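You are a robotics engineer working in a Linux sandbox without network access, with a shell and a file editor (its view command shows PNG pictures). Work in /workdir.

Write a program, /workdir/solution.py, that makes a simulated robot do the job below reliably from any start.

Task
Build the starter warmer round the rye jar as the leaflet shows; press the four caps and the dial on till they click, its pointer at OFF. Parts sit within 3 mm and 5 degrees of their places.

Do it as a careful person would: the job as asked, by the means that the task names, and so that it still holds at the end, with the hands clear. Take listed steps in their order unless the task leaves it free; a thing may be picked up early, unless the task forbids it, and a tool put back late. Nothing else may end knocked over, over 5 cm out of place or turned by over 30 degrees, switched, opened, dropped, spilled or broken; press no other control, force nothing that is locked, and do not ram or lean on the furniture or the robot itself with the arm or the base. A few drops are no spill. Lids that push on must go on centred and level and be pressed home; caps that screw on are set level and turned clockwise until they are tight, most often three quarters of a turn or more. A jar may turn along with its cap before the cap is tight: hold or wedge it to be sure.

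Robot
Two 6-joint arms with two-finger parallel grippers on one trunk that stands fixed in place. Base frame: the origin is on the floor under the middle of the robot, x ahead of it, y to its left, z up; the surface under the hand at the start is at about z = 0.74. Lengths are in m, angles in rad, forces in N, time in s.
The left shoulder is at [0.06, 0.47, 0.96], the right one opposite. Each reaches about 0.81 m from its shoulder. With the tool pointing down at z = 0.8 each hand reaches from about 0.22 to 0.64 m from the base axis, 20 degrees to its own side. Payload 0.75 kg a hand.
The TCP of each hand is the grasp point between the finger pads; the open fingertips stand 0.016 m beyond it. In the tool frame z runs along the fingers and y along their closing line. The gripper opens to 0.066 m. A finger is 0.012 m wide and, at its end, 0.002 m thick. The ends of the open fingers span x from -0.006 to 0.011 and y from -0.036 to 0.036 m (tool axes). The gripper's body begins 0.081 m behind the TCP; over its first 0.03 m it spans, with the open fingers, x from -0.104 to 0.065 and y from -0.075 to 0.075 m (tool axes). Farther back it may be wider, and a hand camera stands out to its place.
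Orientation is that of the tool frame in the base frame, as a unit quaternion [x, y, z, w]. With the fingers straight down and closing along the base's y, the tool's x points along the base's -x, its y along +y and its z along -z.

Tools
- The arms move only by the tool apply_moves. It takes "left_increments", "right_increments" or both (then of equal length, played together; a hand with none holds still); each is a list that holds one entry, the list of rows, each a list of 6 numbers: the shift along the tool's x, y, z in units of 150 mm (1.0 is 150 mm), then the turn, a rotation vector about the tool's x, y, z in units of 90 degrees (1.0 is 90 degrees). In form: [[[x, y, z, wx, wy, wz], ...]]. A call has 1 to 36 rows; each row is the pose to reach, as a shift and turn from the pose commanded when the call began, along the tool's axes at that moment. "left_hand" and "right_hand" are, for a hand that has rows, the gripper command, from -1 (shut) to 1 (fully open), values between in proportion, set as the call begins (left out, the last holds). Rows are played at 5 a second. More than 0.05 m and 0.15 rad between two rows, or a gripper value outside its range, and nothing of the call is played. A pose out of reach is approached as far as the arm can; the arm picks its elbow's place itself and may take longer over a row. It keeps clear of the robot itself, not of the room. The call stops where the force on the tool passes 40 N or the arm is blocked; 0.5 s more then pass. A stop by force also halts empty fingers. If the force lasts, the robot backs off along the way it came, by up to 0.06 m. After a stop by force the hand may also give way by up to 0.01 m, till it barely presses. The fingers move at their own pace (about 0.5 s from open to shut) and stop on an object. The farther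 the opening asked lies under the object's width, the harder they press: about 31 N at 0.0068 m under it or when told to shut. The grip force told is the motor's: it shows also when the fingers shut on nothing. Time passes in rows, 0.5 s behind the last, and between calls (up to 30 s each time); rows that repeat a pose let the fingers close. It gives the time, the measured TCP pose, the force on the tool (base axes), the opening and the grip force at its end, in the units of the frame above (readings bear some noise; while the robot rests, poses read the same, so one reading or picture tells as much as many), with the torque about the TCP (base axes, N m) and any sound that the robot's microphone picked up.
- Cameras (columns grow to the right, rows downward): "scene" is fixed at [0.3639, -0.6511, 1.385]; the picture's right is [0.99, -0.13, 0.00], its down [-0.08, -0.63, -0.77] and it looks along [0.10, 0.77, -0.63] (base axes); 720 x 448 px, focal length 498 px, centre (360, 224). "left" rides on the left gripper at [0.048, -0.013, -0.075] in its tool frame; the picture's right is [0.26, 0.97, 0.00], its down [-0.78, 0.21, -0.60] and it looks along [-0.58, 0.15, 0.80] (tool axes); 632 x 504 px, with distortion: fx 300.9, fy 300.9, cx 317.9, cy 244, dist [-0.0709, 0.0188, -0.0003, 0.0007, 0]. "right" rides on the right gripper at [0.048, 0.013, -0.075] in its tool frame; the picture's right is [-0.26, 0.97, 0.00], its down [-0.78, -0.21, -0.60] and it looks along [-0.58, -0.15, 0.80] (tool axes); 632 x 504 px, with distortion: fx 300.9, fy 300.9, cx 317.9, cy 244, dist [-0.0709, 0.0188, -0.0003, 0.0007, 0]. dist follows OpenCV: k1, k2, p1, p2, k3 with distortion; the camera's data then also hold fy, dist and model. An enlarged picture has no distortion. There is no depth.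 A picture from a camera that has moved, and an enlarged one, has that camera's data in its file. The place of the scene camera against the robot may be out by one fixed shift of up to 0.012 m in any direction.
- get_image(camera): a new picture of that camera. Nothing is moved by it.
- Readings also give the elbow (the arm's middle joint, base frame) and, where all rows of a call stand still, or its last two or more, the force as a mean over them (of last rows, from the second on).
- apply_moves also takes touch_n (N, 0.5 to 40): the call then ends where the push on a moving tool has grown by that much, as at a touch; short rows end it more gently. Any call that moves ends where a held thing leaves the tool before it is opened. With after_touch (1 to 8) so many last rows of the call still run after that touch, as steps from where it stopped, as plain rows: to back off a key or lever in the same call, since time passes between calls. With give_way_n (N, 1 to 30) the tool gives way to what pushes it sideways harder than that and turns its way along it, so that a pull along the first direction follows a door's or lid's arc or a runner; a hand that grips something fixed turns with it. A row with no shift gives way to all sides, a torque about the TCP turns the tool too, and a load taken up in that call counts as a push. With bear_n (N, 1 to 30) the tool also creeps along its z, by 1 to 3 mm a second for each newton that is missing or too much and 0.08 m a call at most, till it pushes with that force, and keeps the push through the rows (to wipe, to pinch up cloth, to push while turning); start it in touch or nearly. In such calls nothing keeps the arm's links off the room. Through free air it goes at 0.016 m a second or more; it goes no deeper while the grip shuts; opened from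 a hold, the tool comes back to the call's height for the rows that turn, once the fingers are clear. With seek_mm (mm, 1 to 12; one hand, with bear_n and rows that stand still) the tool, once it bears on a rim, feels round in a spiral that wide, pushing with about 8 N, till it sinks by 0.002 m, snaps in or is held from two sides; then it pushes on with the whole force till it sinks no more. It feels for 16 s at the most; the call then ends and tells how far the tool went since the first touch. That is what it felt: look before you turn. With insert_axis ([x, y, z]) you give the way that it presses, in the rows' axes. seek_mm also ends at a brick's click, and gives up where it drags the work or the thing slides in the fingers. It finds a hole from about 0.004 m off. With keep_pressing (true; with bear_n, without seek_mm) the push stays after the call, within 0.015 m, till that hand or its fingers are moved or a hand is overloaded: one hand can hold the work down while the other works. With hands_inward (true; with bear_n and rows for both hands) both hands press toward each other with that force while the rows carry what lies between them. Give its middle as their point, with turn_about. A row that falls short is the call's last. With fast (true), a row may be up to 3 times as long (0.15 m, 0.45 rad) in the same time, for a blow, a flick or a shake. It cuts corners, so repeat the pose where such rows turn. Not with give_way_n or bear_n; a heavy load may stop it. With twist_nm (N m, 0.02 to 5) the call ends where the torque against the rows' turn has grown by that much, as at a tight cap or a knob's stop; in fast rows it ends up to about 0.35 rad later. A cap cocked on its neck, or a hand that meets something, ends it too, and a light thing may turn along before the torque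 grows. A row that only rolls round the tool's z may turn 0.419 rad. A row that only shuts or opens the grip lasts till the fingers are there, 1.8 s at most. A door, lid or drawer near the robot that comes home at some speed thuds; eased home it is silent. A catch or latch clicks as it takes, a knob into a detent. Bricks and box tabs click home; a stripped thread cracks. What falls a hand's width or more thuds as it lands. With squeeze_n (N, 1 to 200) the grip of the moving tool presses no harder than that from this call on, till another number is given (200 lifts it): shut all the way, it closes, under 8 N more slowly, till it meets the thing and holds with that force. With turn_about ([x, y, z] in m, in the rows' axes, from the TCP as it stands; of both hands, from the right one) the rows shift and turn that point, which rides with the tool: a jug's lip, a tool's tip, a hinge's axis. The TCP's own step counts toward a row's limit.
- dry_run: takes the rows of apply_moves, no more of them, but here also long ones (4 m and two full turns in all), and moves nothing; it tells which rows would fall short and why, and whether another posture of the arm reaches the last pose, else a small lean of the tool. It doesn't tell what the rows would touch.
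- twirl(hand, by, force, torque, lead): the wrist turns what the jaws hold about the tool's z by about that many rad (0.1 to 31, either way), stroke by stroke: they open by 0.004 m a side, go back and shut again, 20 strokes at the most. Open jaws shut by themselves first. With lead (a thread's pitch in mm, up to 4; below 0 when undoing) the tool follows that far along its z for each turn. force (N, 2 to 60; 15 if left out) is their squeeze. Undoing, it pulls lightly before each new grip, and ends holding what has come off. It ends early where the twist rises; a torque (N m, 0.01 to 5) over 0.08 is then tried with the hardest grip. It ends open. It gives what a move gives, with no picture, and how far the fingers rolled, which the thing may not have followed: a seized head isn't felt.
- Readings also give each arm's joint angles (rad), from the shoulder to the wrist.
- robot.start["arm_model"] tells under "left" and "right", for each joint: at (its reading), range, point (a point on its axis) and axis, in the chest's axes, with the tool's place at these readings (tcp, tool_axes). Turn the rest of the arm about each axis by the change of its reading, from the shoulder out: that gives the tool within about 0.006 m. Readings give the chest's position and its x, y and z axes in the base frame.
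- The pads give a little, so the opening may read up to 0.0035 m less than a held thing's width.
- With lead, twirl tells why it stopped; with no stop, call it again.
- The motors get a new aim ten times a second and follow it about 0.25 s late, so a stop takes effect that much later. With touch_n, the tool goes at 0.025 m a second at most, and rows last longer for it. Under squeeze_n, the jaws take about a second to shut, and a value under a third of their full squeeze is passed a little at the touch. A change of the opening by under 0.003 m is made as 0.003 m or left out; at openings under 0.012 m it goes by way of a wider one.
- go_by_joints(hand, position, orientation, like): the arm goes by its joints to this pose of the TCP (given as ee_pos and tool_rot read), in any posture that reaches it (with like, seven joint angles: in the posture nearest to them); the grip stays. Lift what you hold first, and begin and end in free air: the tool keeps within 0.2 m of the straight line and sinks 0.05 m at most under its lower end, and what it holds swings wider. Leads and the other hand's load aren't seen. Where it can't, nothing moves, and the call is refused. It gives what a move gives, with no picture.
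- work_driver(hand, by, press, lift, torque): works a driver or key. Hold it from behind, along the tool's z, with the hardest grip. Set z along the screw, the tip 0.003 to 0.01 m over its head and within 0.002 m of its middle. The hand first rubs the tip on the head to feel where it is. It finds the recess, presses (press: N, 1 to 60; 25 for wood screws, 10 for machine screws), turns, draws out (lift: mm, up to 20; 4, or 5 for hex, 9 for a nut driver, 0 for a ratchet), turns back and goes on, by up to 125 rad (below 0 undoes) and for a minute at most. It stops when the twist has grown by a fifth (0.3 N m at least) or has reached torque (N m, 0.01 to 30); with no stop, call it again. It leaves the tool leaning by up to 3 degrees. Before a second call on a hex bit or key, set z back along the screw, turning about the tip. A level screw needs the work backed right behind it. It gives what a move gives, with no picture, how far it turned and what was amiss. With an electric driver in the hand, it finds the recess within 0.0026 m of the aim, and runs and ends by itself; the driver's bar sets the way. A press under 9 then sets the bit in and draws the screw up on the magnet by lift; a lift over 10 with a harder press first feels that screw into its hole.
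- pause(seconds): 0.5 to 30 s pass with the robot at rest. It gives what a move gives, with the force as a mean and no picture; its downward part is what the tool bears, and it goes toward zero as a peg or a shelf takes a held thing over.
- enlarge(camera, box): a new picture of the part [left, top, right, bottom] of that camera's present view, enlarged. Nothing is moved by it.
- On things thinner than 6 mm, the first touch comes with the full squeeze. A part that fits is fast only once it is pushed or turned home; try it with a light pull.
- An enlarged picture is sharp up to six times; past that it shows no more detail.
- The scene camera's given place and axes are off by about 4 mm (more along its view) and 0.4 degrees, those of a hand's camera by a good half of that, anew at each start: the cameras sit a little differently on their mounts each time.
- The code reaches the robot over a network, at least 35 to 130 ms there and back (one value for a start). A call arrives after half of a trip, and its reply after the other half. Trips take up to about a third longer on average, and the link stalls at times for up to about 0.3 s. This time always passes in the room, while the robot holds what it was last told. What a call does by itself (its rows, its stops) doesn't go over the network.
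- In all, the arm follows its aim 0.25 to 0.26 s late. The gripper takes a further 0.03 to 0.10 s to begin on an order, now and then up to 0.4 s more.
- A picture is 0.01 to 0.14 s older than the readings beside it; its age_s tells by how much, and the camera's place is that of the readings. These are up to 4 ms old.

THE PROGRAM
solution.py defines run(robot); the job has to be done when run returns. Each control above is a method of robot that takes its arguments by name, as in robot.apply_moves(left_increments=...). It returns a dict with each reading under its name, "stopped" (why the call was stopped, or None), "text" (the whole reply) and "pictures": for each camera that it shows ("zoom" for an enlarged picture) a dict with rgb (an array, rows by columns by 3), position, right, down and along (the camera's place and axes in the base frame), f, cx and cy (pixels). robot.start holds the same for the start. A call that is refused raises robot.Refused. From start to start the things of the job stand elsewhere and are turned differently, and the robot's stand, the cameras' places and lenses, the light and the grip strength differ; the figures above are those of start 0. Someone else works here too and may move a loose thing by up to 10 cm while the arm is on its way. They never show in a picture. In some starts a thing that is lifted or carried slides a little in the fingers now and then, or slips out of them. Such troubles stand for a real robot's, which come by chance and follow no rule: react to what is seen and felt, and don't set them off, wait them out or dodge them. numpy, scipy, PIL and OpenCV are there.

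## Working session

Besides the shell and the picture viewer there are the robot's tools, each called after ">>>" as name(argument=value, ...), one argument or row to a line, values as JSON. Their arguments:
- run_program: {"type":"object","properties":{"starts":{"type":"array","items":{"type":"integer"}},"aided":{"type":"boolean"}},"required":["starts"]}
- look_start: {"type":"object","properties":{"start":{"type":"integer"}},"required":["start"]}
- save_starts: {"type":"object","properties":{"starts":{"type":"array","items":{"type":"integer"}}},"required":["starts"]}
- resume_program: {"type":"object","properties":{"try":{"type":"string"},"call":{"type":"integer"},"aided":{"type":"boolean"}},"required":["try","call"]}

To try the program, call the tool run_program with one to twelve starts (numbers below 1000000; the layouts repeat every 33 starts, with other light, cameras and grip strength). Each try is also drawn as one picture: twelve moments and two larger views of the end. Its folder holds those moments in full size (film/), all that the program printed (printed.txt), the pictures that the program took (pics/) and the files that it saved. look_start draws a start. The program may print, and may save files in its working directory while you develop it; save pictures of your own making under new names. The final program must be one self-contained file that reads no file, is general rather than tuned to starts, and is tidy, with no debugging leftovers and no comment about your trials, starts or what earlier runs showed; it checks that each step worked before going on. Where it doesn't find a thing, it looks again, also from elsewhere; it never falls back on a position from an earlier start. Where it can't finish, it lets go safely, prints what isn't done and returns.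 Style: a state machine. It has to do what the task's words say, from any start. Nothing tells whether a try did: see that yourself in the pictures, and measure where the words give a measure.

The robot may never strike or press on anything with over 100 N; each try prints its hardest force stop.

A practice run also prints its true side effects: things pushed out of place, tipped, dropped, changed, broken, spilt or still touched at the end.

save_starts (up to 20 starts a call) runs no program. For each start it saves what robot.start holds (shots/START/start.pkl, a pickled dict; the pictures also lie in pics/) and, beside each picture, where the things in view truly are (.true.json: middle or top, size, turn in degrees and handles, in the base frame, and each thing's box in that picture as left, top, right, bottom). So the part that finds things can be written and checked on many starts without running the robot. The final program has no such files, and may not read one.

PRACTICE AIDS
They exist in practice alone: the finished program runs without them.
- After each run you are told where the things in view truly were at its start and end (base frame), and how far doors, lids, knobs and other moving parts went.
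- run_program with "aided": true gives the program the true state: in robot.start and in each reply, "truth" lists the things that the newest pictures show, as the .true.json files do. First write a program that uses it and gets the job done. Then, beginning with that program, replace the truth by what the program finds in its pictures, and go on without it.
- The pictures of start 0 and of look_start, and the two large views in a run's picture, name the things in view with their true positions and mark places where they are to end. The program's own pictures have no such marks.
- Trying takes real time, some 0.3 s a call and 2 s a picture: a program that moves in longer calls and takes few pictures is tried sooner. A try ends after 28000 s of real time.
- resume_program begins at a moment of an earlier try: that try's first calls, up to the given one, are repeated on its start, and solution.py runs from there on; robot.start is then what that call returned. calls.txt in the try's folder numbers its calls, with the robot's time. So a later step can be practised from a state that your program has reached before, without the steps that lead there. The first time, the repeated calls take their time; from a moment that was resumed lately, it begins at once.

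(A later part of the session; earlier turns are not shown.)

View /workdir/tmp/a.png

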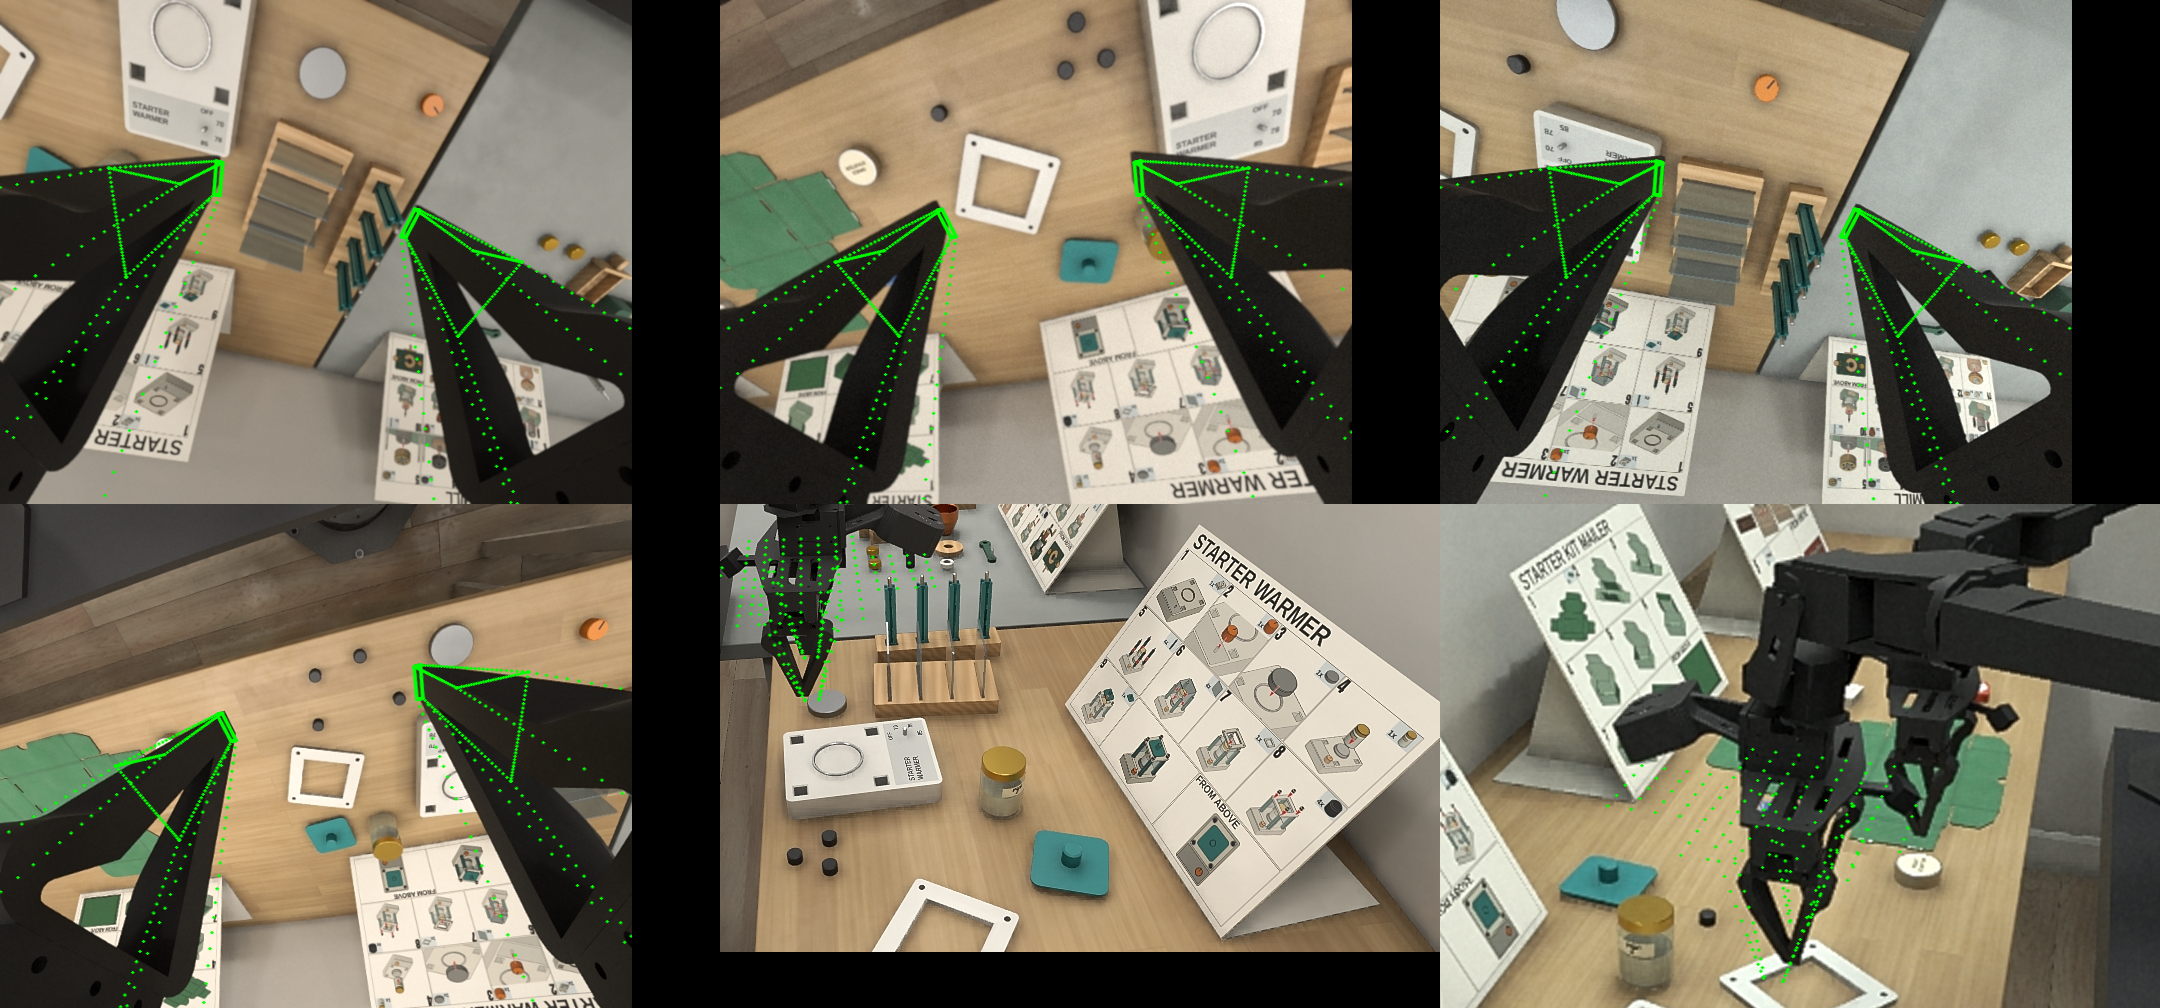

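```bash
cd /workdir && ls -la . src exp runs && cat src/a_head.py
```

```text
.:
total 68
drwxr-xr-x  9 agent agent 4096 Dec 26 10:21 .
drwxr-xr-x 22 root  root  4096 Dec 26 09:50 ..
-rw-r--r--  1 agent agent  302 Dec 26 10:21 build.py
-rw-r--r--  1 agent agent 1632 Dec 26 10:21 dev.py
drwxr-xr-x  2 agent agent 4096 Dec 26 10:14 exp
-rw-r--r--  1 agent agent 2961 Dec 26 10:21 lab.py
-rw-r--r--  1 agent agent  660 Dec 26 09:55 mont.py
drwxr-xr-x  2 agent agent 4096 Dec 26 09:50 pics
-rw-r--r--  1 agent agent 1424 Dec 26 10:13 plot.py
drwxr-xr-x 11 agent agent 4096 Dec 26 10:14 runs
drwxr-xr-x 22 agent agent 4096 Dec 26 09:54 shots
-rw-r--r--  1 agent agent 3690 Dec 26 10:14 solution.py
drwxr-xr-x  2 agent agent 4096 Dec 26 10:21 src
drwxr-xr-x  3 agent agent 4096 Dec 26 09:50 start0
drwxr-xr-x  2 agent agent 4096 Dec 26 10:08 tmp
-rw-r--r--  1 agent agent 1200 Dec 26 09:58 tools.py

exp:
total 68
drwxr-xr-x 2 agent agent 4096 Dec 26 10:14 .
drwxr-xr-x 9 agent agent 4096 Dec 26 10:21 ..
-rw-r--r-- 1 agent agent 1006 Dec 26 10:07 cal1.py
-rw-r--r-- 1 agent agent  991 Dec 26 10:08 cal2.py
-rw-r--r-- 1 agent agent 2305 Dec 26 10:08 cal3.py
-rw-r--r-- 1 agent agent 2256 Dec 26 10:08 cal4.py
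-rw-r--r-- 1 agent agent 1149 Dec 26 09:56 e1.py
-rw-r--r-- 1 agent agent 1585 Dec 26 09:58 e2.py
-rw-r--r-- 1 agent agent  641 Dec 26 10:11 e3.py
-rw-r--r-- 1 agent agent  800 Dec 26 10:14 e4.py
-rw-r--r-- 1 agent agent  468 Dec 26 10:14 fr1.py
-rw-r--r-- 1 agent agent  957 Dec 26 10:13 fr2.py
-rw-r--r-- 1 agent agent 1026 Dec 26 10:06 kin0.py
-rw-r--r-- 1 agent agent 1801 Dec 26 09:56 lib0.py
-rw-r--r-- 1 agent agent 2890 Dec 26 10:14 lib1.py
-rw-r--r-- 1 agent agent 5085 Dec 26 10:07 vis0.py

runs:
total 44
drwxr-xr-x 11 agent agent 4096 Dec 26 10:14 .
drwxr-xr-x  9 agent agent 4096 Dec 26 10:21 ..
drwxr-xr-x  4 agent agent 4096 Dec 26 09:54 002_start0
drwxr-xr-x  4 agent agent 4096 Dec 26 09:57 003_start0
drwxr-xr-x  4 agent agent 4096 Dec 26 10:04 004_start0
drwxr-xr-x  4 agent agent 4096 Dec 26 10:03 004_start7
drwxr-xr-x  4 agent agent 4096 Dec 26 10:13 005_start0
drwxr-xr-x  4 agent agent 4096 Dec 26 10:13 005_start13
drwxr-xr-x  4 agent agent 4096 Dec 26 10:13 005_start5
drwxr-xr-x  4 agent agent 4096 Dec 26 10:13 005_start9
drwxr-xr-x  4 agent agent 4096 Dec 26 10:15 006_start0

src:
total 36
drwxr-xr-x 2 agent agent  4096 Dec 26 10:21 .
drwxr-xr-x 9 agent agent  4096 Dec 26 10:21 ..
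-rw-r--r-- 1 agent agent  3585 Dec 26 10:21 a_head.py
-rw-r--r-- 1 agent agent  9127 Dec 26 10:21 b_arm.py
-rw-r--r-- 1 agent agent 10444 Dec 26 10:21 c_view.py
"""Builds the starter warmer round the rye jar, in the leaflet's order.

Lengths are in metres and angles in radians. A pose is a 4 x 4 matrix in the robot's base frame.
"""
from dataclasses import dataclass

import cv2
import numpy as np
from scipy.spatial import ConvexHull
from scipy.spatial.transform import Rotation

cv2.setNumThreads(1)

MM = 0.001
DEG = np.pi / 180
UP = np.array([0.0, 0.0, 1.0])
TABLE = 0.74


class Setback(Exception):
    """A step did not work; the state machine decides whether to try it again."""


# ---------------------------------------------------------------- poses

def rot(vector):
    return cv2.Rodrigues(np.asarray(vector, float))[0]


def rotvec(matrix):
    return Rotation.from_matrix(matrix).as_rotvec()


def pose(turn=np.eye(3), place=(0, 0, 0)):
    result = np.eye(4)
    result[:3, :3], result[:3, 3] = turn, place
    return result


def flat(x=0.0, y=0.0, z=0.0, yaw=0.0):
    return pose(rot([0, 0, yaw]), (x, y, z))


def inverse(frame):
    return pose(frame[:3, :3].T, -frame[:3, :3].T @ frame[:3, 3])


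def twist(six):
    return pose(rot(six[3:]), six[:3])


def untwist(frame):
    return np.r_[frame[:3, 3], rotvec(frame[:3, :3])]


def carry(frame, points):
    return np.asarray(points) @ frame[:3, :3].T + frame[:3, 3]


def raised(frame, height):
    return flat(z=height) @ frame


def yaw_of(frame):
    return np.arctan2(frame[1, 0] - frame[0, 1], frame[0, 0] + frame[1, 1])


def lean_of(frame):
    return np.arccos(np.clip(frame[2, 2], -1, 1))


def wrap(angle, period=2 * np.pi):
    return (angle + period / 2) % period - period / 2


def unit(vectors):
    return vectors / (np.linalg.norm(vectors, axis=-1, keepdims=True) + 1e-12)


def apart(a, b):
    """Distance between two poses, seen from above."""
    return np.linalg.norm(a[:2, 3] - b[:2, 3])


def pointing_down(place, yaw, tilt=0.0):
    """Tool pose whose camera faces along yaw; tilt swings the fingers that way too."""
    return pose(rot([0, 0, yaw]) @ np.diag([-1.0, 1.0, -1.0]) @ rot([0, -tilt, 0]), place)


# ---------------------------------------------------------------- solids

class Solid:
    """A convex body that can stand in the way of the hand or of a line of sight."""

    def __init__(self, corners):
        self.corners = np.asarray(corners, float)
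        self.planes = np.unique(ConvexHull(self.corners).equations.round(7), axis=0)

    def at(self, frame):
        moved = object.__new__(Solid)
        normals = self.planes[:, :3] @ frame[:3, :3].T
        moved.corners = carry(frame, self.corners)
        moved.planes = np.c_[normals, self.planes[:, 3] - normals @ frame[:3, 3]]
        return moved

    def gap(self, points):
        return (points @ self.planes[:, :3].T + self.planes[:, 3]).max(-1)

    def hides(self, eye, points, margin):
        normals, start = self.planes[:, :3], self.planes[:, :3] @ eye + self.planes[:, 3] - margin
        rate = (points - eye) @ normals.T
        cross = -start / np.where(abs(rate) < 1e-12, 1e-12, rate)
        enter = np.where(rate < 0, cross, 0).max(-1)
        leave = np.where(rate >= 0, cross, 1).min(-1)
        return np.maximum(enter, 0) < np.minimum(leave, 1)


def block(x0, x1, y0, y1, z0, z1):
    return Solid([(x, y, z) for x in (x0, x1) for y in (y0, y1) for z in (z0, z1)])


def slab(half_x, half_y, z0, z1):
    return block(-half_x, half_x, -half_y, half_y, z0, z1)


def drum(radius, z0, z1, x=0.0, y=0.0):
    turns = np.arange(16) * np.pi / 8
    return Solid([(x + radius * np.cos(a), y + radius * np.sin(a), z) for a in turns for z in (z0, z1)])
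```

```bash
cd /workdir && cat src/b_arm.py src/c_view.py && cat build.py dev.py lab.py tools.py mont.py
```

```text
# ---------------------------------------------------------------- arms

UPPER_ARM = np.array([0.05955, 0.0, 0.3])
FOREARM = 0.3
HAND = 0.1998
FINGERTIP = 0.016
WIDEST = 0.066
LOWEST_JOINTS = np.array([-2.9, -1.6, 0.45, -2.6, 0.3, -2.9])
HIGHEST_JOINTS = np.array([2.9, 1.15, 2.9, 2.6, 2.1, 2.9])
ROW_SHIFT, ROW_TURN, MOST_ROWS = 0.045, 0.14, 36


def finger(sign, opening):
    """One finger in the tool frame, as rings of (z, x from, x to, thickness)."""
    rings = ((FINGERTIP, -0.006, 0.006, 0.002), (-0.02, -0.014, 0.016, 0.014), (-0.081, -0.032, 0.030, 0.026))
    return np.array([(x, sign * (opening / 2 + y), z) for z, x0, x1, thick in rings for x in (x0, x1)
                     for y in (0, thick)])


def hand_points(opening):
    """Points on the fingers, the gripper's body and its camera, in the tool frame."""
    points = []
    for sign in (-1, 1):
        rings = finger(sign, opening).reshape(3, 4, 3)
        for near, far in zip(rings, rings[1:]):
            points += [near + share * (far - near) for share in np.arange(6) / 6]
    body = [(x, y, -0.081) for x in np.linspace(-0.045, 0.045, 7) for y in np.linspace(-0.075, 0.075, 11)]
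    bracket = [(x, y, -0.081) for x in np.linspace(-0.104, -0.06, 4) for y in np.linspace(-0.03, 0.03, 5)]
    camera = [(x, y, z) for x, z in ((0.04, -0.066), (0.065, -0.078)) for y in np.linspace(-0.03, 0.03, 5)]
    return np.vstack(points + [body, bracket, camera])


class Arm:
    """One arm: its kinematics with the encoder errors taken out, and moves that allow for its friction."""

    def __init__(self, robot, name):
        self.robot, self.name = robot, name
        self.side = side = 1 if name == "left" else -1
        self.shoulder = np.array([0.06, 0.47 * side, 0.96])
        self.axes = np.array([[0, 0, -side], [0, 1, 0], [0, 1, 0], [0, 0, -side], [0, 1, 0], [0, 0, -side]], float)
        self.links = np.array([self.shoulder, (0, 0, 0), UPPER_ARM, (0, 0, FOREARM), (0, 0, 0), (0, 0, 0)])
        lens = [[0.2561 * side, 0.9666, 0], [-0.7757, 0.2055 * side, -0.5966], [-0.5768, 0.1528 * side, 0.8025]]
        self.drawn_mount = pose(rot(rotvec(np.transpose(lens))), (0.0478, -0.0128 * side, -0.0747))
        self.mount = self.drawn_mount
        self.offsets = np.zeros(6)
        # A joint starts to move once its aim leads its reading by more than this band.
        self.band = np.array([[-1.8, -28, -4, 3 * side - 1.5, -8, -2.5], [1.8, 6, 10, 3 * side + 1.5, 0, 2.5]]) / 1000
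        self.lead = np.zeros(6)
        self.read(robot.start)

    def chain(self, joints):
        frame, frames = np.eye(4), []
        for axis, link, angle in zip(self.axes, self.links, joints):
            frame = frame @ pose(rot(axis * angle), link)
            frames.append(frame)
        return np.array(frames), frame @ flat(z=HAND)

    def forward(self, joints):
        return self.chain(joints)[1]

    def jacobian(self, joints):
        frames, tool = self.chain(joints)
        axes = np.einsum("nij,nj->ni", frames[:, :3, :3], self.axes)
        return np.r_[np.cross(axes, tool[:3, 3] - frames[:, :3, 3]).T, axes.T]

    def solve(self, tool):
        """The joint readings that put the tool truly at this pose, or None where it is out of reach."""
        wrist = tool[:3, 3] - HAND * tool[:3, 2] - self.shoulder
        upper, crook = np.linalg.norm(UPPER_ARM), np.arctan2(UPPER_ARM[0], UPPER_ARM[2])
        cosine = (wrist @ wrist - upper ** 2 - FOREARM ** 2) / (2 * upper * FOREARM)
        if abs(cosine) > 1:
            return None
        bend, bearing = np.arccos(cosine), np.arctan2(wrist[1], wrist[0])
        lift = np.arctan2(np.hypot(*wrist[:2]), wrist[2]) - np.arctan2(FOREARM * np.sin(bend), upper + FOREARM * cosine)
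        rest = (rot([0, 0, bearing]) @ rot([0, lift + bend, 0])).T @ tool[:3, :3]
        joints = np.array([-self.side * bearing, lift - crook, bend + crook,
                           -self.side * np.arctan2(rest[1, 2], rest[0, 2]), np.arccos(np.clip(rest[2, 2], -1, 1)),
                           -self.side * np.arctan2(rest[2, 1], -rest[2, 0])]) - self.offsets
        return joints if (joints > LOWEST_JOINTS).all() and (joints < HIGHEST_JOINTS).all() else None

    def read(self, reply):
        """Takes in a reply. The joint angles are coarse, so the finer tool pose corrects them."""
        coarse = np.delete(reply[self.name + "_joint angles"], 2)
        tool, slope = self.forward(coarse), self.jacobian(coarse)
        turn = Rotation.from_quat(reply[self.name + "_tool_rot"]).as_matrix()
        miss = np.r_[reply[self.name + "_ee_pos"] - tool[:3, 3], rotvec(turn @ tool[:3, :3].T)]
        noise = np.diag([0.1] * 3 + [0.7] * 3) ** 2 / 0.6 ** 2
        self.joints = coarse + slope.T @ np.linalg.solve(slope @ slope.T + noise, miss)
        self.opening = reply[self.name + "_opening"]
        self.force = np.array(reply[self.name + "_wrist_force"])

    @property
    def tool(self):
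        return self.forward(self.joints + self.offsets)

    def bearing(self, place):
        return np.arctan2(place[1] - self.shoulder[1], place[0] - self.shoulder[0])

    def play(self, aims, opening=None, **options):
        """Plays rows given as joint aims, and keeps track of how far the aim leads each joint."""
        start, before = self.joints + self.lead, self.joints
        origin = inverse(self.forward(start))
        units = np.array([0.15] * 3 + [np.pi / 2] * 3)
        options[self.name + "_increments"] = [[(untwist(origin @ self.forward(aim)) / units).tolist() for aim in aims]]
        if opening is not None:
            options[self.name + "_hand"] = float(np.clip(2 * opening / WIDEST - 1, -1, 1))
        reply = self.robot.apply_moves(**options)
        self.read(reply)
        if reply["stopped"]:
            self.lead = self.band.mean(0)
            return reply
        self.lead = np.clip(aims[-1] - self.joints, *self.band)
        last_leg = np.sign(aims[-1] - ([start] + list(aims))[-min(len(aims) + 1, 4)])
        sliding = (self.joints - before) * last_leg > 0.01
        self.lead = np.where(sliding, np.where(last_leg > 0, self.band[1], self.band[0]), self.lead)
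        return reply

    def aims_along(self, path):
        """Joint aims that make the readings follow a path, with each joint's dead band taken up."""
        aims, previous, lead = [], self.joints, self.lead
        for joints in path:
            share = np.clip((joints - previous) / 0.001, -1, 1)
            share = np.where(abs(share) < 0.3, 0, share)
            lead = lead + abs(share) * (np.where(share > 0, self.band[1], self.band[0]) - lead)
            aims.append(joints + lead)
            previous = joints
        return aims

    def rows_along(self, path, stride=ROW_SHIFT, rest=0):
        """Aims along a path, filled in so that no row is too long."""
        rows, previous = [], self.joints + self.lead
        for aim in self.aims_along(path):
            step = untwist(inverse(self.forward(previous)) @ self.forward(aim))
            count = int(max(np.linalg.norm(step[:3]) / stride, np.linalg.norm(step[3:]) / ROW_TURN)) + 1
            rows += [previous + (aim - previous) * (k + 1) / count for k in range(count)]
            previous = aim
        return rows + rows[-1:] * rest

    def follow(self, path, stride=ROW_SHIFT, rest=0, **options):
        """Goes along a path of joint readings; a stop ends it and is left to the caller."""
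        rows = self.rows_along(path, stride, rest)
        for first in range(0, len(rows), MOST_ROWS):
            reply = self.play(rows[first:first + MOST_ROWS], **options)
            if reply["stopped"]:
                break
        return reply

    def line(self, start, goal, stride=0.035):
        """Joint readings along a straight line between two tool poses, or None where it leaves the reach."""
        shift, turn = goal[:3, 3] - start[:3, 3], rotvec(goal[:3, :3] @ start[:3, :3].T)
        count = int(max(np.linalg.norm(shift) / stride, np.linalg.norm(turn) / 0.12)) + 1
        path = [self.solve(pose(rot(turn * k / count) @ start[:3, :3], start[:3, 3] + shift * k / count))
                for k in range(1, count + 1)]
        return None if any(joints is None for joints in path) else path

    def shift(self, goal, stride=0.035, **options):
        path = self.line(self.tool, goal, stride)
        if path is None:
            raise Setback(f"the {self.name} arm cannot reach {goal[:3, 3].round(3)}")
        return self.follow(path, **options)

    def grip(self, opening, rows=4, **options):
        return self.play([self.joints + self.lead] * rows, opening, **options)

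    def looking(self, eye, target, yaw):
        """Tool pose that shows the target above the fingers, from a camera at eye that faces along yaw."""
        sight = self.mount[:3, :3] @ unit(np.array([0.0, -0.42, 1.0]))
        level, wanted = pointing_down((0, 0, 0), yaw)[:3, :3], unit(np.subtract(target, eye))
        axis = np.cross(level @ sight, wanted)
        turn = rot(unit(axis) * np.arctan2(np.linalg.norm(axis), wanted @ level @ sight)) @ level
        return pose(turn, eye - turn @ self.mount[:3, 3])


# ---------------------------------------------------------------- pictures

class View:
    """A picture with the pose of its camera. Its features are per-pixel measures of colour."""

    def __init__(self, picture, arm=None):
        self.rgb = np.asarray(picture["rgb"])
        self.size = np.array(self.rgb.shape[1::-1])
        self.focal, self.centre = picture["f"], np.array([picture["cx"], picture["cy"]])
        self.distortion = picture.get("dist")
        axes = np.stack([picture["right"], picture["down"], picture["along"]], 1)
        self.told = pose(rot(rotvec(axes)), picture["position"])
        self.arm, self.white, self.features = arm, np.ones(3), {}
        if arm:
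            self.joints, self.opening = arm.joints, arm.opening
        self.place()

    def place(self):
        """Sets the camera's pose by what is now known of its arm."""
        self.frame, self.fingers = self.told, []
        if self.arm:
            self.tool = self.arm.forward(self.joints + self.arm.offsets)
            self.frame = self.tool @ self.arm.mount
            self.fingers = [Solid(finger(sign, self.opening)).at(self.tool) for sign in (-1, 1)]
        self.eye = self.frame[:3, 3]

    def pixels(self, points):
        seen = (points - self.eye) @ self.frame[:3, :3]
        depth = np.maximum(seen[..., 2], 1e-3)
        x, y = seen[..., 0] / depth, seen[..., 1] / depth
        if self.distortion is not None:
            k1, k2, p1, p2, k3 = self.distortion
            r2 = np.minimum(x * x + y * y, 4)
            gain = 1 + r2 * (k1 + r2 * (k2 + r2 * k3))
            x, y = x * gain + 2 * p1 * x * y + p2 * (r2 + 2 * x * x), y * gain + p1 * (r2 + 2 * y * y) + 2 * p2 * x * y
        return np.stack([x, y], -1) * self.focal + self.centre

    def shows(self, points, screens=(), margin=0.002):
        """Which points lie in the picture and behind neither a finger nor one of the screens."""
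        pixels = self.pixels(points)
        shown = ((pixels > 3) & (pixels < self.size - 4)).all(-1)
        for solid in self.fingers:
            shown &= ~solid.hides(self.eye, points, margin)
        for solid, extra in screens:
            shown &= ~solid.hides(self.eye, points, extra)
        return shown

    def feature(self, name):
        if name not in self.features:
            if len(self.features) > 3:
                self.features.clear()
            self.features[name] = colour_feature(self.rgb.astype("f4") / self.white.astype("f4"), name)
        return self.features[name]


def colour_feature(rgb, name):
    red, green, blue = rgb[..., 0], rgb[..., 1], rgb[..., 2]
    if name == "blue":
        return np.ascontiguousarray(blue)
    total = red + green + blue
    if name == "light":
        return total / 3
    raise ValueError(name)


def sample(image, pixels):
    pixels = np.clip(pixels, -1e4, 1e4).astype("f4")
    return cv2.remap(image, pixels[..., 0], pixels[..., 1], cv2.INTER_LINEAR, borderMode=cv2.BORDER_REPLICATE)


def nearest_edges(image, pixels, normals, signs, reach):
    """Offset along each normal to the best edge of the given sign (0: either), and that edge's strength."""
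    steps = np.arange(-reach - 2, reach + 2.01, 0.5)
    across = pixels[:, None] + steps[None, :, None] * normals[:, None]
    along = (normals[:, ::-1] * [-1, 1])[:, None]
    profile = sum(sample(image, across + k * along) for k in (-1.5, -0.5, 0.5, 1.5)) / 4
    slope = (profile[:, 4:] - profile[:, :-4] + profile[:, 3:-1] - profile[:, 1:-3]) / 3
    slope = np.where(signs[:, None] == 0, abs(slope), slope * signs[:, None])
    inner, steps = slope[:, 1:-1], steps[3:-3]
    merit = np.where((inner >= slope[:, :-2]) & (inner > slope[:, 2:]), inner, 0) * np.exp(-0.5 * (steps / reach) ** 2)
    best, rows = merit.argmax(1), np.arange(len(pixels))
    before, peak, after = (slope[rows, best + k] for k in range(3))
    finer = np.clip(0.5 * (before - after) / np.minimum(before - 2 * peak + after, -1e-6), -1, 1)
    return steps[best] + 0.5 * finer, np.where(merit.max(1) > 0, peak, 0)


# An outline is a list of (feature, sign, rows of point and tangent). With sign 1 the feature is
# higher on the tangent's left as the camera sees it, with -1 lower, with 0 either.

def segment(start, end, count):
    start, end = np.array(start, float), np.array(end, float)
    shares = (np.arange(count)[:, None] + 0.5) / count
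    return np.c_[start + shares * (end - start), np.tile(unit(end - start), (count, 1))]


def rectangle(x0, x1, y0, y1, z, trim, spacing):
    """The sides of a level rectangle without its corners, anticlockwise from above."""
    sides = (((x0 + trim, y0), (x1 - trim, y0)), ((x1, y0 + trim), (x1, y1 - trim)),
             ((x1 - trim, y1), (x0 + trim, y1)), ((x0, y1 - trim), (x0, y0 + trim)))
    return np.vstack([segment((*a, z), (*b, z), max(2, round(np.hypot(*np.subtract(a, b)) / spacing)))
                      for a, b in sides])


def arc(radius, z, first=0.0, last=2 * np.pi, count=48, x=0.0, y=0.0):
    turns = first + (last - first) * (np.arange(count) + 0.5) / count
    cos, sin, way = np.cos(turns), np.sin(turns), np.sign(last - first)
    return np.c_[x + radius * cos, y + radius * sin, np.full(count, z), -sin * way, cos * way, np.zeros(count)]


@dataclass
class Fit:
    frame: np.ndarray
    support: float  # the share of the outline in view that was found in the pictures
    count: int  # how many outline points were found
    information: np.ndarray


def measure(view, outline, frame, reach, screens):
    """Looks for an outline's edges near where a pose puts them; reach is in pixels."""
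    found = []
    for name, sign, rows in outline(carry(inverse(frame), view.eye)):
        rows = rows[view.shows(carry(frame, rows[:, :3]), screens)]
        if len(rows):
            points = carry(frame, rows[:, :3])
            pixels = view.pixels(points)
            tangents = unit(view.pixels(points + 1e-4 * rows[:, 3:] @ frame[:3, :3].T) - pixels)
            normals = tangents[:, ::-1] * [1, -1]
            offsets, strengths = nearest_edges(view.feature(name), pixels, normals, np.full(len(rows), sign), reach)
            found.append(np.c_[rows[:, :3], pixels + offsets[:, None] * normals, normals, strengths])
    return np.vstack(found) if found else np.zeros((0, 8))


def fit(views, outline, guess, spread, reaches, screens=(), prior=None):
    """Moves a pose till its outline lies on the pictures' edges.

    spread is how far the pose may lie from the prior (by default the guess), along and about its own
    axes; reaches are the search distances of the passes, in metres.
    """
    frame, prior = guess, guess if prior is None else prior
    stiffness = np.diag(1 / np.square(spread))
    for reach in reaches:
        marks = []
        for view in views:
            pixels = np.clip(reach * view.focal / np.linalg.norm(frame[:3, 3] - view.eye), 1.5, 40)
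            marks.append((view, pixels, measure(view, outline, frame, pixels, screens)))
        for _ in range(4):
            information, pull, count, total = np.zeros((6, 6)), np.zeros(6), 0, 0
            for view, pixels, rows in marks:
                total += len(rows)
                rows = rows[rows[:, 7] > 1.5]
                points, normals = carry(frame, rows[:, :3]), rows[:, 5:7]
                here = view.pixels(points)
                miss = ((here - rows[:, 3:5]) * normals).sum(1)
                slope = np.stack([((view.pixels(points + 1e-5 * axis) - here) * normals).sum(1) / 1e-5
                                  for axis in frame[:3, :3].T], 1)
                slope = np.c_[slope, np.cross(rows[:, :3], slope)]
                weight = 1 / (1 + (miss / (0.3 * pixels)) ** 2) ** 2 / (0.7 + 0.15 * pixels) ** 2
                information += slope.T @ (slope * weight[:, None])
                pull += slope.T @ (weight * miss)
                count += int((abs(miss) < 0.4 * pixels).sum())
            pull += stiffness @ untwist(inverse(prior) @ frame)
            frame = frame @ twist(-np.linalg.solve(information + stiffness, pull))
    return Fit(frame, count / max(total, 1), count, information)


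class Grid:
    """A level patch of the room, as a picture from above: columns along x, rows along y."""

    def __init__(self, x0, x1, y0, y1, cell):
        self.xs, self.ys, self.cell = np.arange(x0, x1, cell), np.arange(y0, y1, cell), cell

    def points(self, z):
        x, y = np.meshgrid(self.xs, self.ys)
        return np.stack([x, y, np.full_like(x, z)], -1)

    def seen(self, view, image, z):
        """What a view's image shows at each cell at height z, and where it shows anything."""
        points = self.points(z)
        shown = view.shows(points[::3, ::3], margin=0.004).repeat(3, 0).repeat(3, 1)
        return sample(image, view.pixels(points)), shown[:len(self.ys), :len(self.xs)]

    def stencil(self, half, yaw=0.0):
        """The x and y of a square of cells, in axes turned by yaw."""
        steps = np.arange(-int(half / self.cell), int(half / self.cell) + 1) * self.cell
        x, y = np.meshgrid(steps, steps)
        return x * np.cos(yaw) + y * np.sin(yaw), y * np.cos(yaw) - x * np.sin(yaw)

    def peaks(self, score, count, distance):
        """The highest cells of a score, each at least so far from the others, as (score, row, column)."""
        score, found = score.copy(), []
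        for _ in range(count):
            row, column = np.unravel_index(score.argmax(), score.shape)
            found.append((score[row, column], row, column))
            cv2.circle(score, (int(column), int(row)), int(distance / self.cell), -1e9, -1)
        return found


def spread_over(image, stencil):
    return cv2.filter2D(image.astype("f4"), -1, stencil.astype("f4"), borderType=cv2.BORDER_CONSTANT)


def likeness(image, shown, pattern, area):
    """Normalised correlation of a pattern over its area with the shown part of an image."""
    shown = shown.astype("f4")
    image = (image - image.mean()) / (image.std() + 1e-6) * shown
    cells = spread_over(shown, area) + 1e-3
    sum_image, sum_pattern = spread_over(image, area), spread_over(shown, pattern * area)
    both = spread_over(image, pattern * area) - sum_image * sum_pattern / cells
    own = spread_over(image * image, area) - sum_image ** 2 / cells
    other = spread_over(shown, pattern ** 2 * area) - sum_pattern ** 2 / cells
    return np.where(cells > 0.6 * area.sum(), both / np.sqrt(np.maximum(own * other, 1)), 0)
import sys,glob
src=''.join(open(f).read() for f in sorted(glob.glob('/workdir/src/*.py')))
if sys.argv[1]!='final':
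    src+=open('/workdir/dev.py').read()+'\n'+open(sys.argv[1]).read()
open('/workdir/solution.py','w').write(src)
compile(src,'solution.py','exec'); print(len(src.split('\n')),'lines')


# ================================================================ development harness
import pickle as _pk, time as _tm, os as _os, traceback as _tb
class Logged:
    def __init__(s, robot):
        s._r = robot; s.start = robot.start; s.Refused = robot.Refused; s.log = []; s.truth = robot.start.get('truth')
        s.log.append(('start', {}, s._slim(robot.start), 0))
    def _slim(s, r):
        d = {a: b for a, b in r.items() if a != 'pictures'}
        d['pictures'] = {c: {a: b for a, b in p.items() if a != 'rgb'} for c, p in r.get('pictures', {}).items()}
        return d
    def __getattr__(s, name):
        if name.startswith('_'): raise AttributeError(name)
        def call(**k):
            t = _tm.time()
            try: r = getattr(s._r, name)(**k)
            except s.Refused as e:
                s.log.append((name, k, {'refused': str(e)}, 0)); print('REFUSED', e); raise
            s.log.append((name, k, s._slim(r), _tm.time() - t))
            if r.get('truth'): s.truth = r['truth']
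            extra = [l for l in r['text'].split('\n') if not l.startswith(('time_s', 'left_', 'right_', 'chest', 'left joints', 'right joints', 'taken')) and 'of its own' not in l]
            if extra: print('   [%d %.1fs]' % (len(s.log) - 1, r.get('time_s', 0)), ' | '.join(extra)[:400])
            return r
        return call
    def save(s):
        _pk.dump(s.log, open('log.pkl', 'wb'))
def run(robot):
    robot = Logged(robot)
    np.set_printoptions(precision=4, suppress=True, linewidth=200)
    try: dev_run(robot)
    except Exception: _tb.print_exc(); print(_tb.format_exc())
    finally: robot.save()
"""offline helpers: exec(open('/workdir/lab.py').read())"""
import glob as _g, pickle, sys, json, time
for _f in sorted(_g.glob('/workdir/src/*.py')): exec(compile(open(_f).read(),_f,'exec'))
from PIL import Image, ImageDraw
np.set_printoptions(precision=3,suppress=True,linewidth=200)
def overlay(view,items,k=1,im=None):
    im=cv2.resize(view.rgb,None,fx=k,fy=k,interpolation=cv2.INTER_CUBIC) if im is None else im
    for pts,col in items:
        for u in view.pixels(np.asarray(pts).reshape(-1,3)):
            if np.all(abs(u)<5e3): cv2.circle(im,tuple(int(a) for a in np.round(((u+.5)*k-.5)*16)),16,col,-1,cv2.LINE_AA,4)
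    return im
def wire(solid,n=12):
    h=ConvexHull(solid.corners);P=[]
    for i,s in enumerate(h.simplices):
        for j,nb in enumerate(h.neighbors[i]):
            if nb>i and abs(h.equations[i,:3]@h.equations[nb,:3])<.9999:
                a,b=solid.corners[np.delete(s,j)];P.append(a+np.linspace(0,1,n)[:,None]*(b-a))
    return np.vstack(P)
def tile(ims,out='/workdir/tmp/a.png',cols=3,labels=None):
    h=max(i.shape[0] for i in ims);w=max(i.shape[1] for i in ims);M=np.zeros((h*((len(ims)+cols-1)//cols),w*cols,3),'u1')
    for k,i in enumerate(ims):
        i=np.ascontiguousarray(i if i.ndim==3 else np.dstack([i]*3)).clip(0,255).astype('u1')
        if labels: cv2.putText(i,str(labels[k]),(3,14),0,.45,(255,255,0),1,cv2.LINE_AA)
        M[k//cols*h:k//cols*h+i.shape[0],k%cols*w:k%cols*w+i.shape[1]]=i
    Image.fromarray(M).save(out)
class Replay:
    """plays back a logged run"""
    class Refused(Exception): pass
    def __init__(s,run):
        s.dir=f'/workdir/runs/{run}';s.log=pickle.load(open(s.dir+'/log.pkl','rb'));s.i=0
        files=sorted((f for f in _g.glob(s.dir+'/pics/*.png') if '/000_' not in f),key=lambda f:int(f.split('/')[-1].split('_')[0]))
        s.files={}
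        idx=[i for i,l in enumerate(s.log) if i and l[2].get('pictures')]
        for i,f in zip(idx[::-1],files[::-1]): s.files[i]=f
        s.start=s.reply(0);s.truth=s.start.get('truth')
    def reply(s,i):
        r=dict(s.log[i][2])
        if 'refused' in r: raise s.Refused(r['refused'])
        r['pictures']={c:dict(p,rgb=np.array(Image.open(s.files[i] if i else f'{s.dir}/pics/000_{c}.png').convert('RGB'))) for c,p in r['pictures'].items() if i or _g.glob(f'{s.dir}/pics/000_{c}.png')}
        return r
    def __getattr__(s,name):
        if name.startswith('_'): raise AttributeError(name)
        def call(**k):
            s.i+=1
            if s.i>=len(s.log) or s.log[s.i][0]!=name: raise EOFError(f'replay ends at {s.i}: {name}')
            return s.reply(s.i)
        return call
def truth(start):
    seen={}
    for c in('scene','left','right'):
        for t in json.load(open(f'/workdir/shots/{start}/pics/000_{c}.true.json'))['things']: seen[(t['name'],tuple(t['centre']))]=t
    return list(seen.values())
class Shot:
    def __init__(s,n): s.start=pickle.load(open(f'/workdir/shots/{n}/start.pkl','rb'))
import json, numpy as np, cv2, pickle
from PIL import Image
def loadpic(path):
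    d=json.load(open(path.replace('.png','.json')))
    for k in('position','right','down','along'): d[k]=np.array(d[k])
    d['rgb']=np.array(Image.open(path).convert('RGB'))
    return d
def rect(d,z,x0,x1,y0,y1,res,R=None,t=None):
    xs=np.arange(x0,x1,res); ys=np.arange(y1,y0,-res)
    X,Y=np.meshgrid(xs,ys); P=np.stack([X,Y,np.full_like(X,z)],-1)
    if R is not None: P=P@R.T+t
    Q=(P-d['position'])@np.stack([d['right'],d['down'],d['along']],1)
    u=Q[...,0]/Q[...,2]*d['f']+d['cx']; v=Q[...,1]/Q[...,2]*d['f']+d['cy']
    return cv2.remap(d['rgb'],u.astype('f4'),v.astype('f4'),cv2.INTER_CUBIC)
def grid(im,x0,y1,res,step=0.01):
    im=im.copy();h,w=im.shape[:2]
    o=im.copy()
    for x in np.arange(np.ceil(x0/step)*step,x0+w*res,step):
        u=int(round((x-x0)/res)); cv2.line(o,(u,0),(u,h),(255,0,0),1); cv2.putText(im,'%d'%round(x*1e3),(u,12),0,0.4,(0,0,255),1)
    for y in np.arange(np.floor(y1/step)*step,y1-h*res,-step):
        v=int(round((y1-y)/res)); cv2.line(o,(0,v),(w,v),(255,0,0),1); cv2.putText(im,'%d'%round(y*1e3),(0,v),0,0.4,(0,0,255),1)
    return cv2.addWeighted(im,0.75,o,0.25,0)
import sys
from PIL import Image, ImageDraw
def mont(files,out,cols=2,scale=1.0,labels=None):
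    ims=[Image.open(f).convert('RGB') for f in files]
    w=int(max(i.width for i in ims)*scale);h=int(max(i.height for i in ims)*scale)
    rows=(len(ims)+cols-1)//cols
    M=Image.new('RGB',(w*cols,h*rows))
    for k,i in enumerate(ims):
        i=i.resize((int(i.width*scale),int(i.height*scale)),Image.LANCZOS)
        ImageDraw.Draw(i).text((3,3),labels[k] if labels else files[k][-34:],fill=(255,255,0))
        M.paste(i,((k%cols)*w,(k//cols)*h))
    M.save(out)
if __name__=='__main__':
    mont(sys.argv[4:],sys.argv[1],int(sys.argv[2]),float(sys.argv[3]))
```

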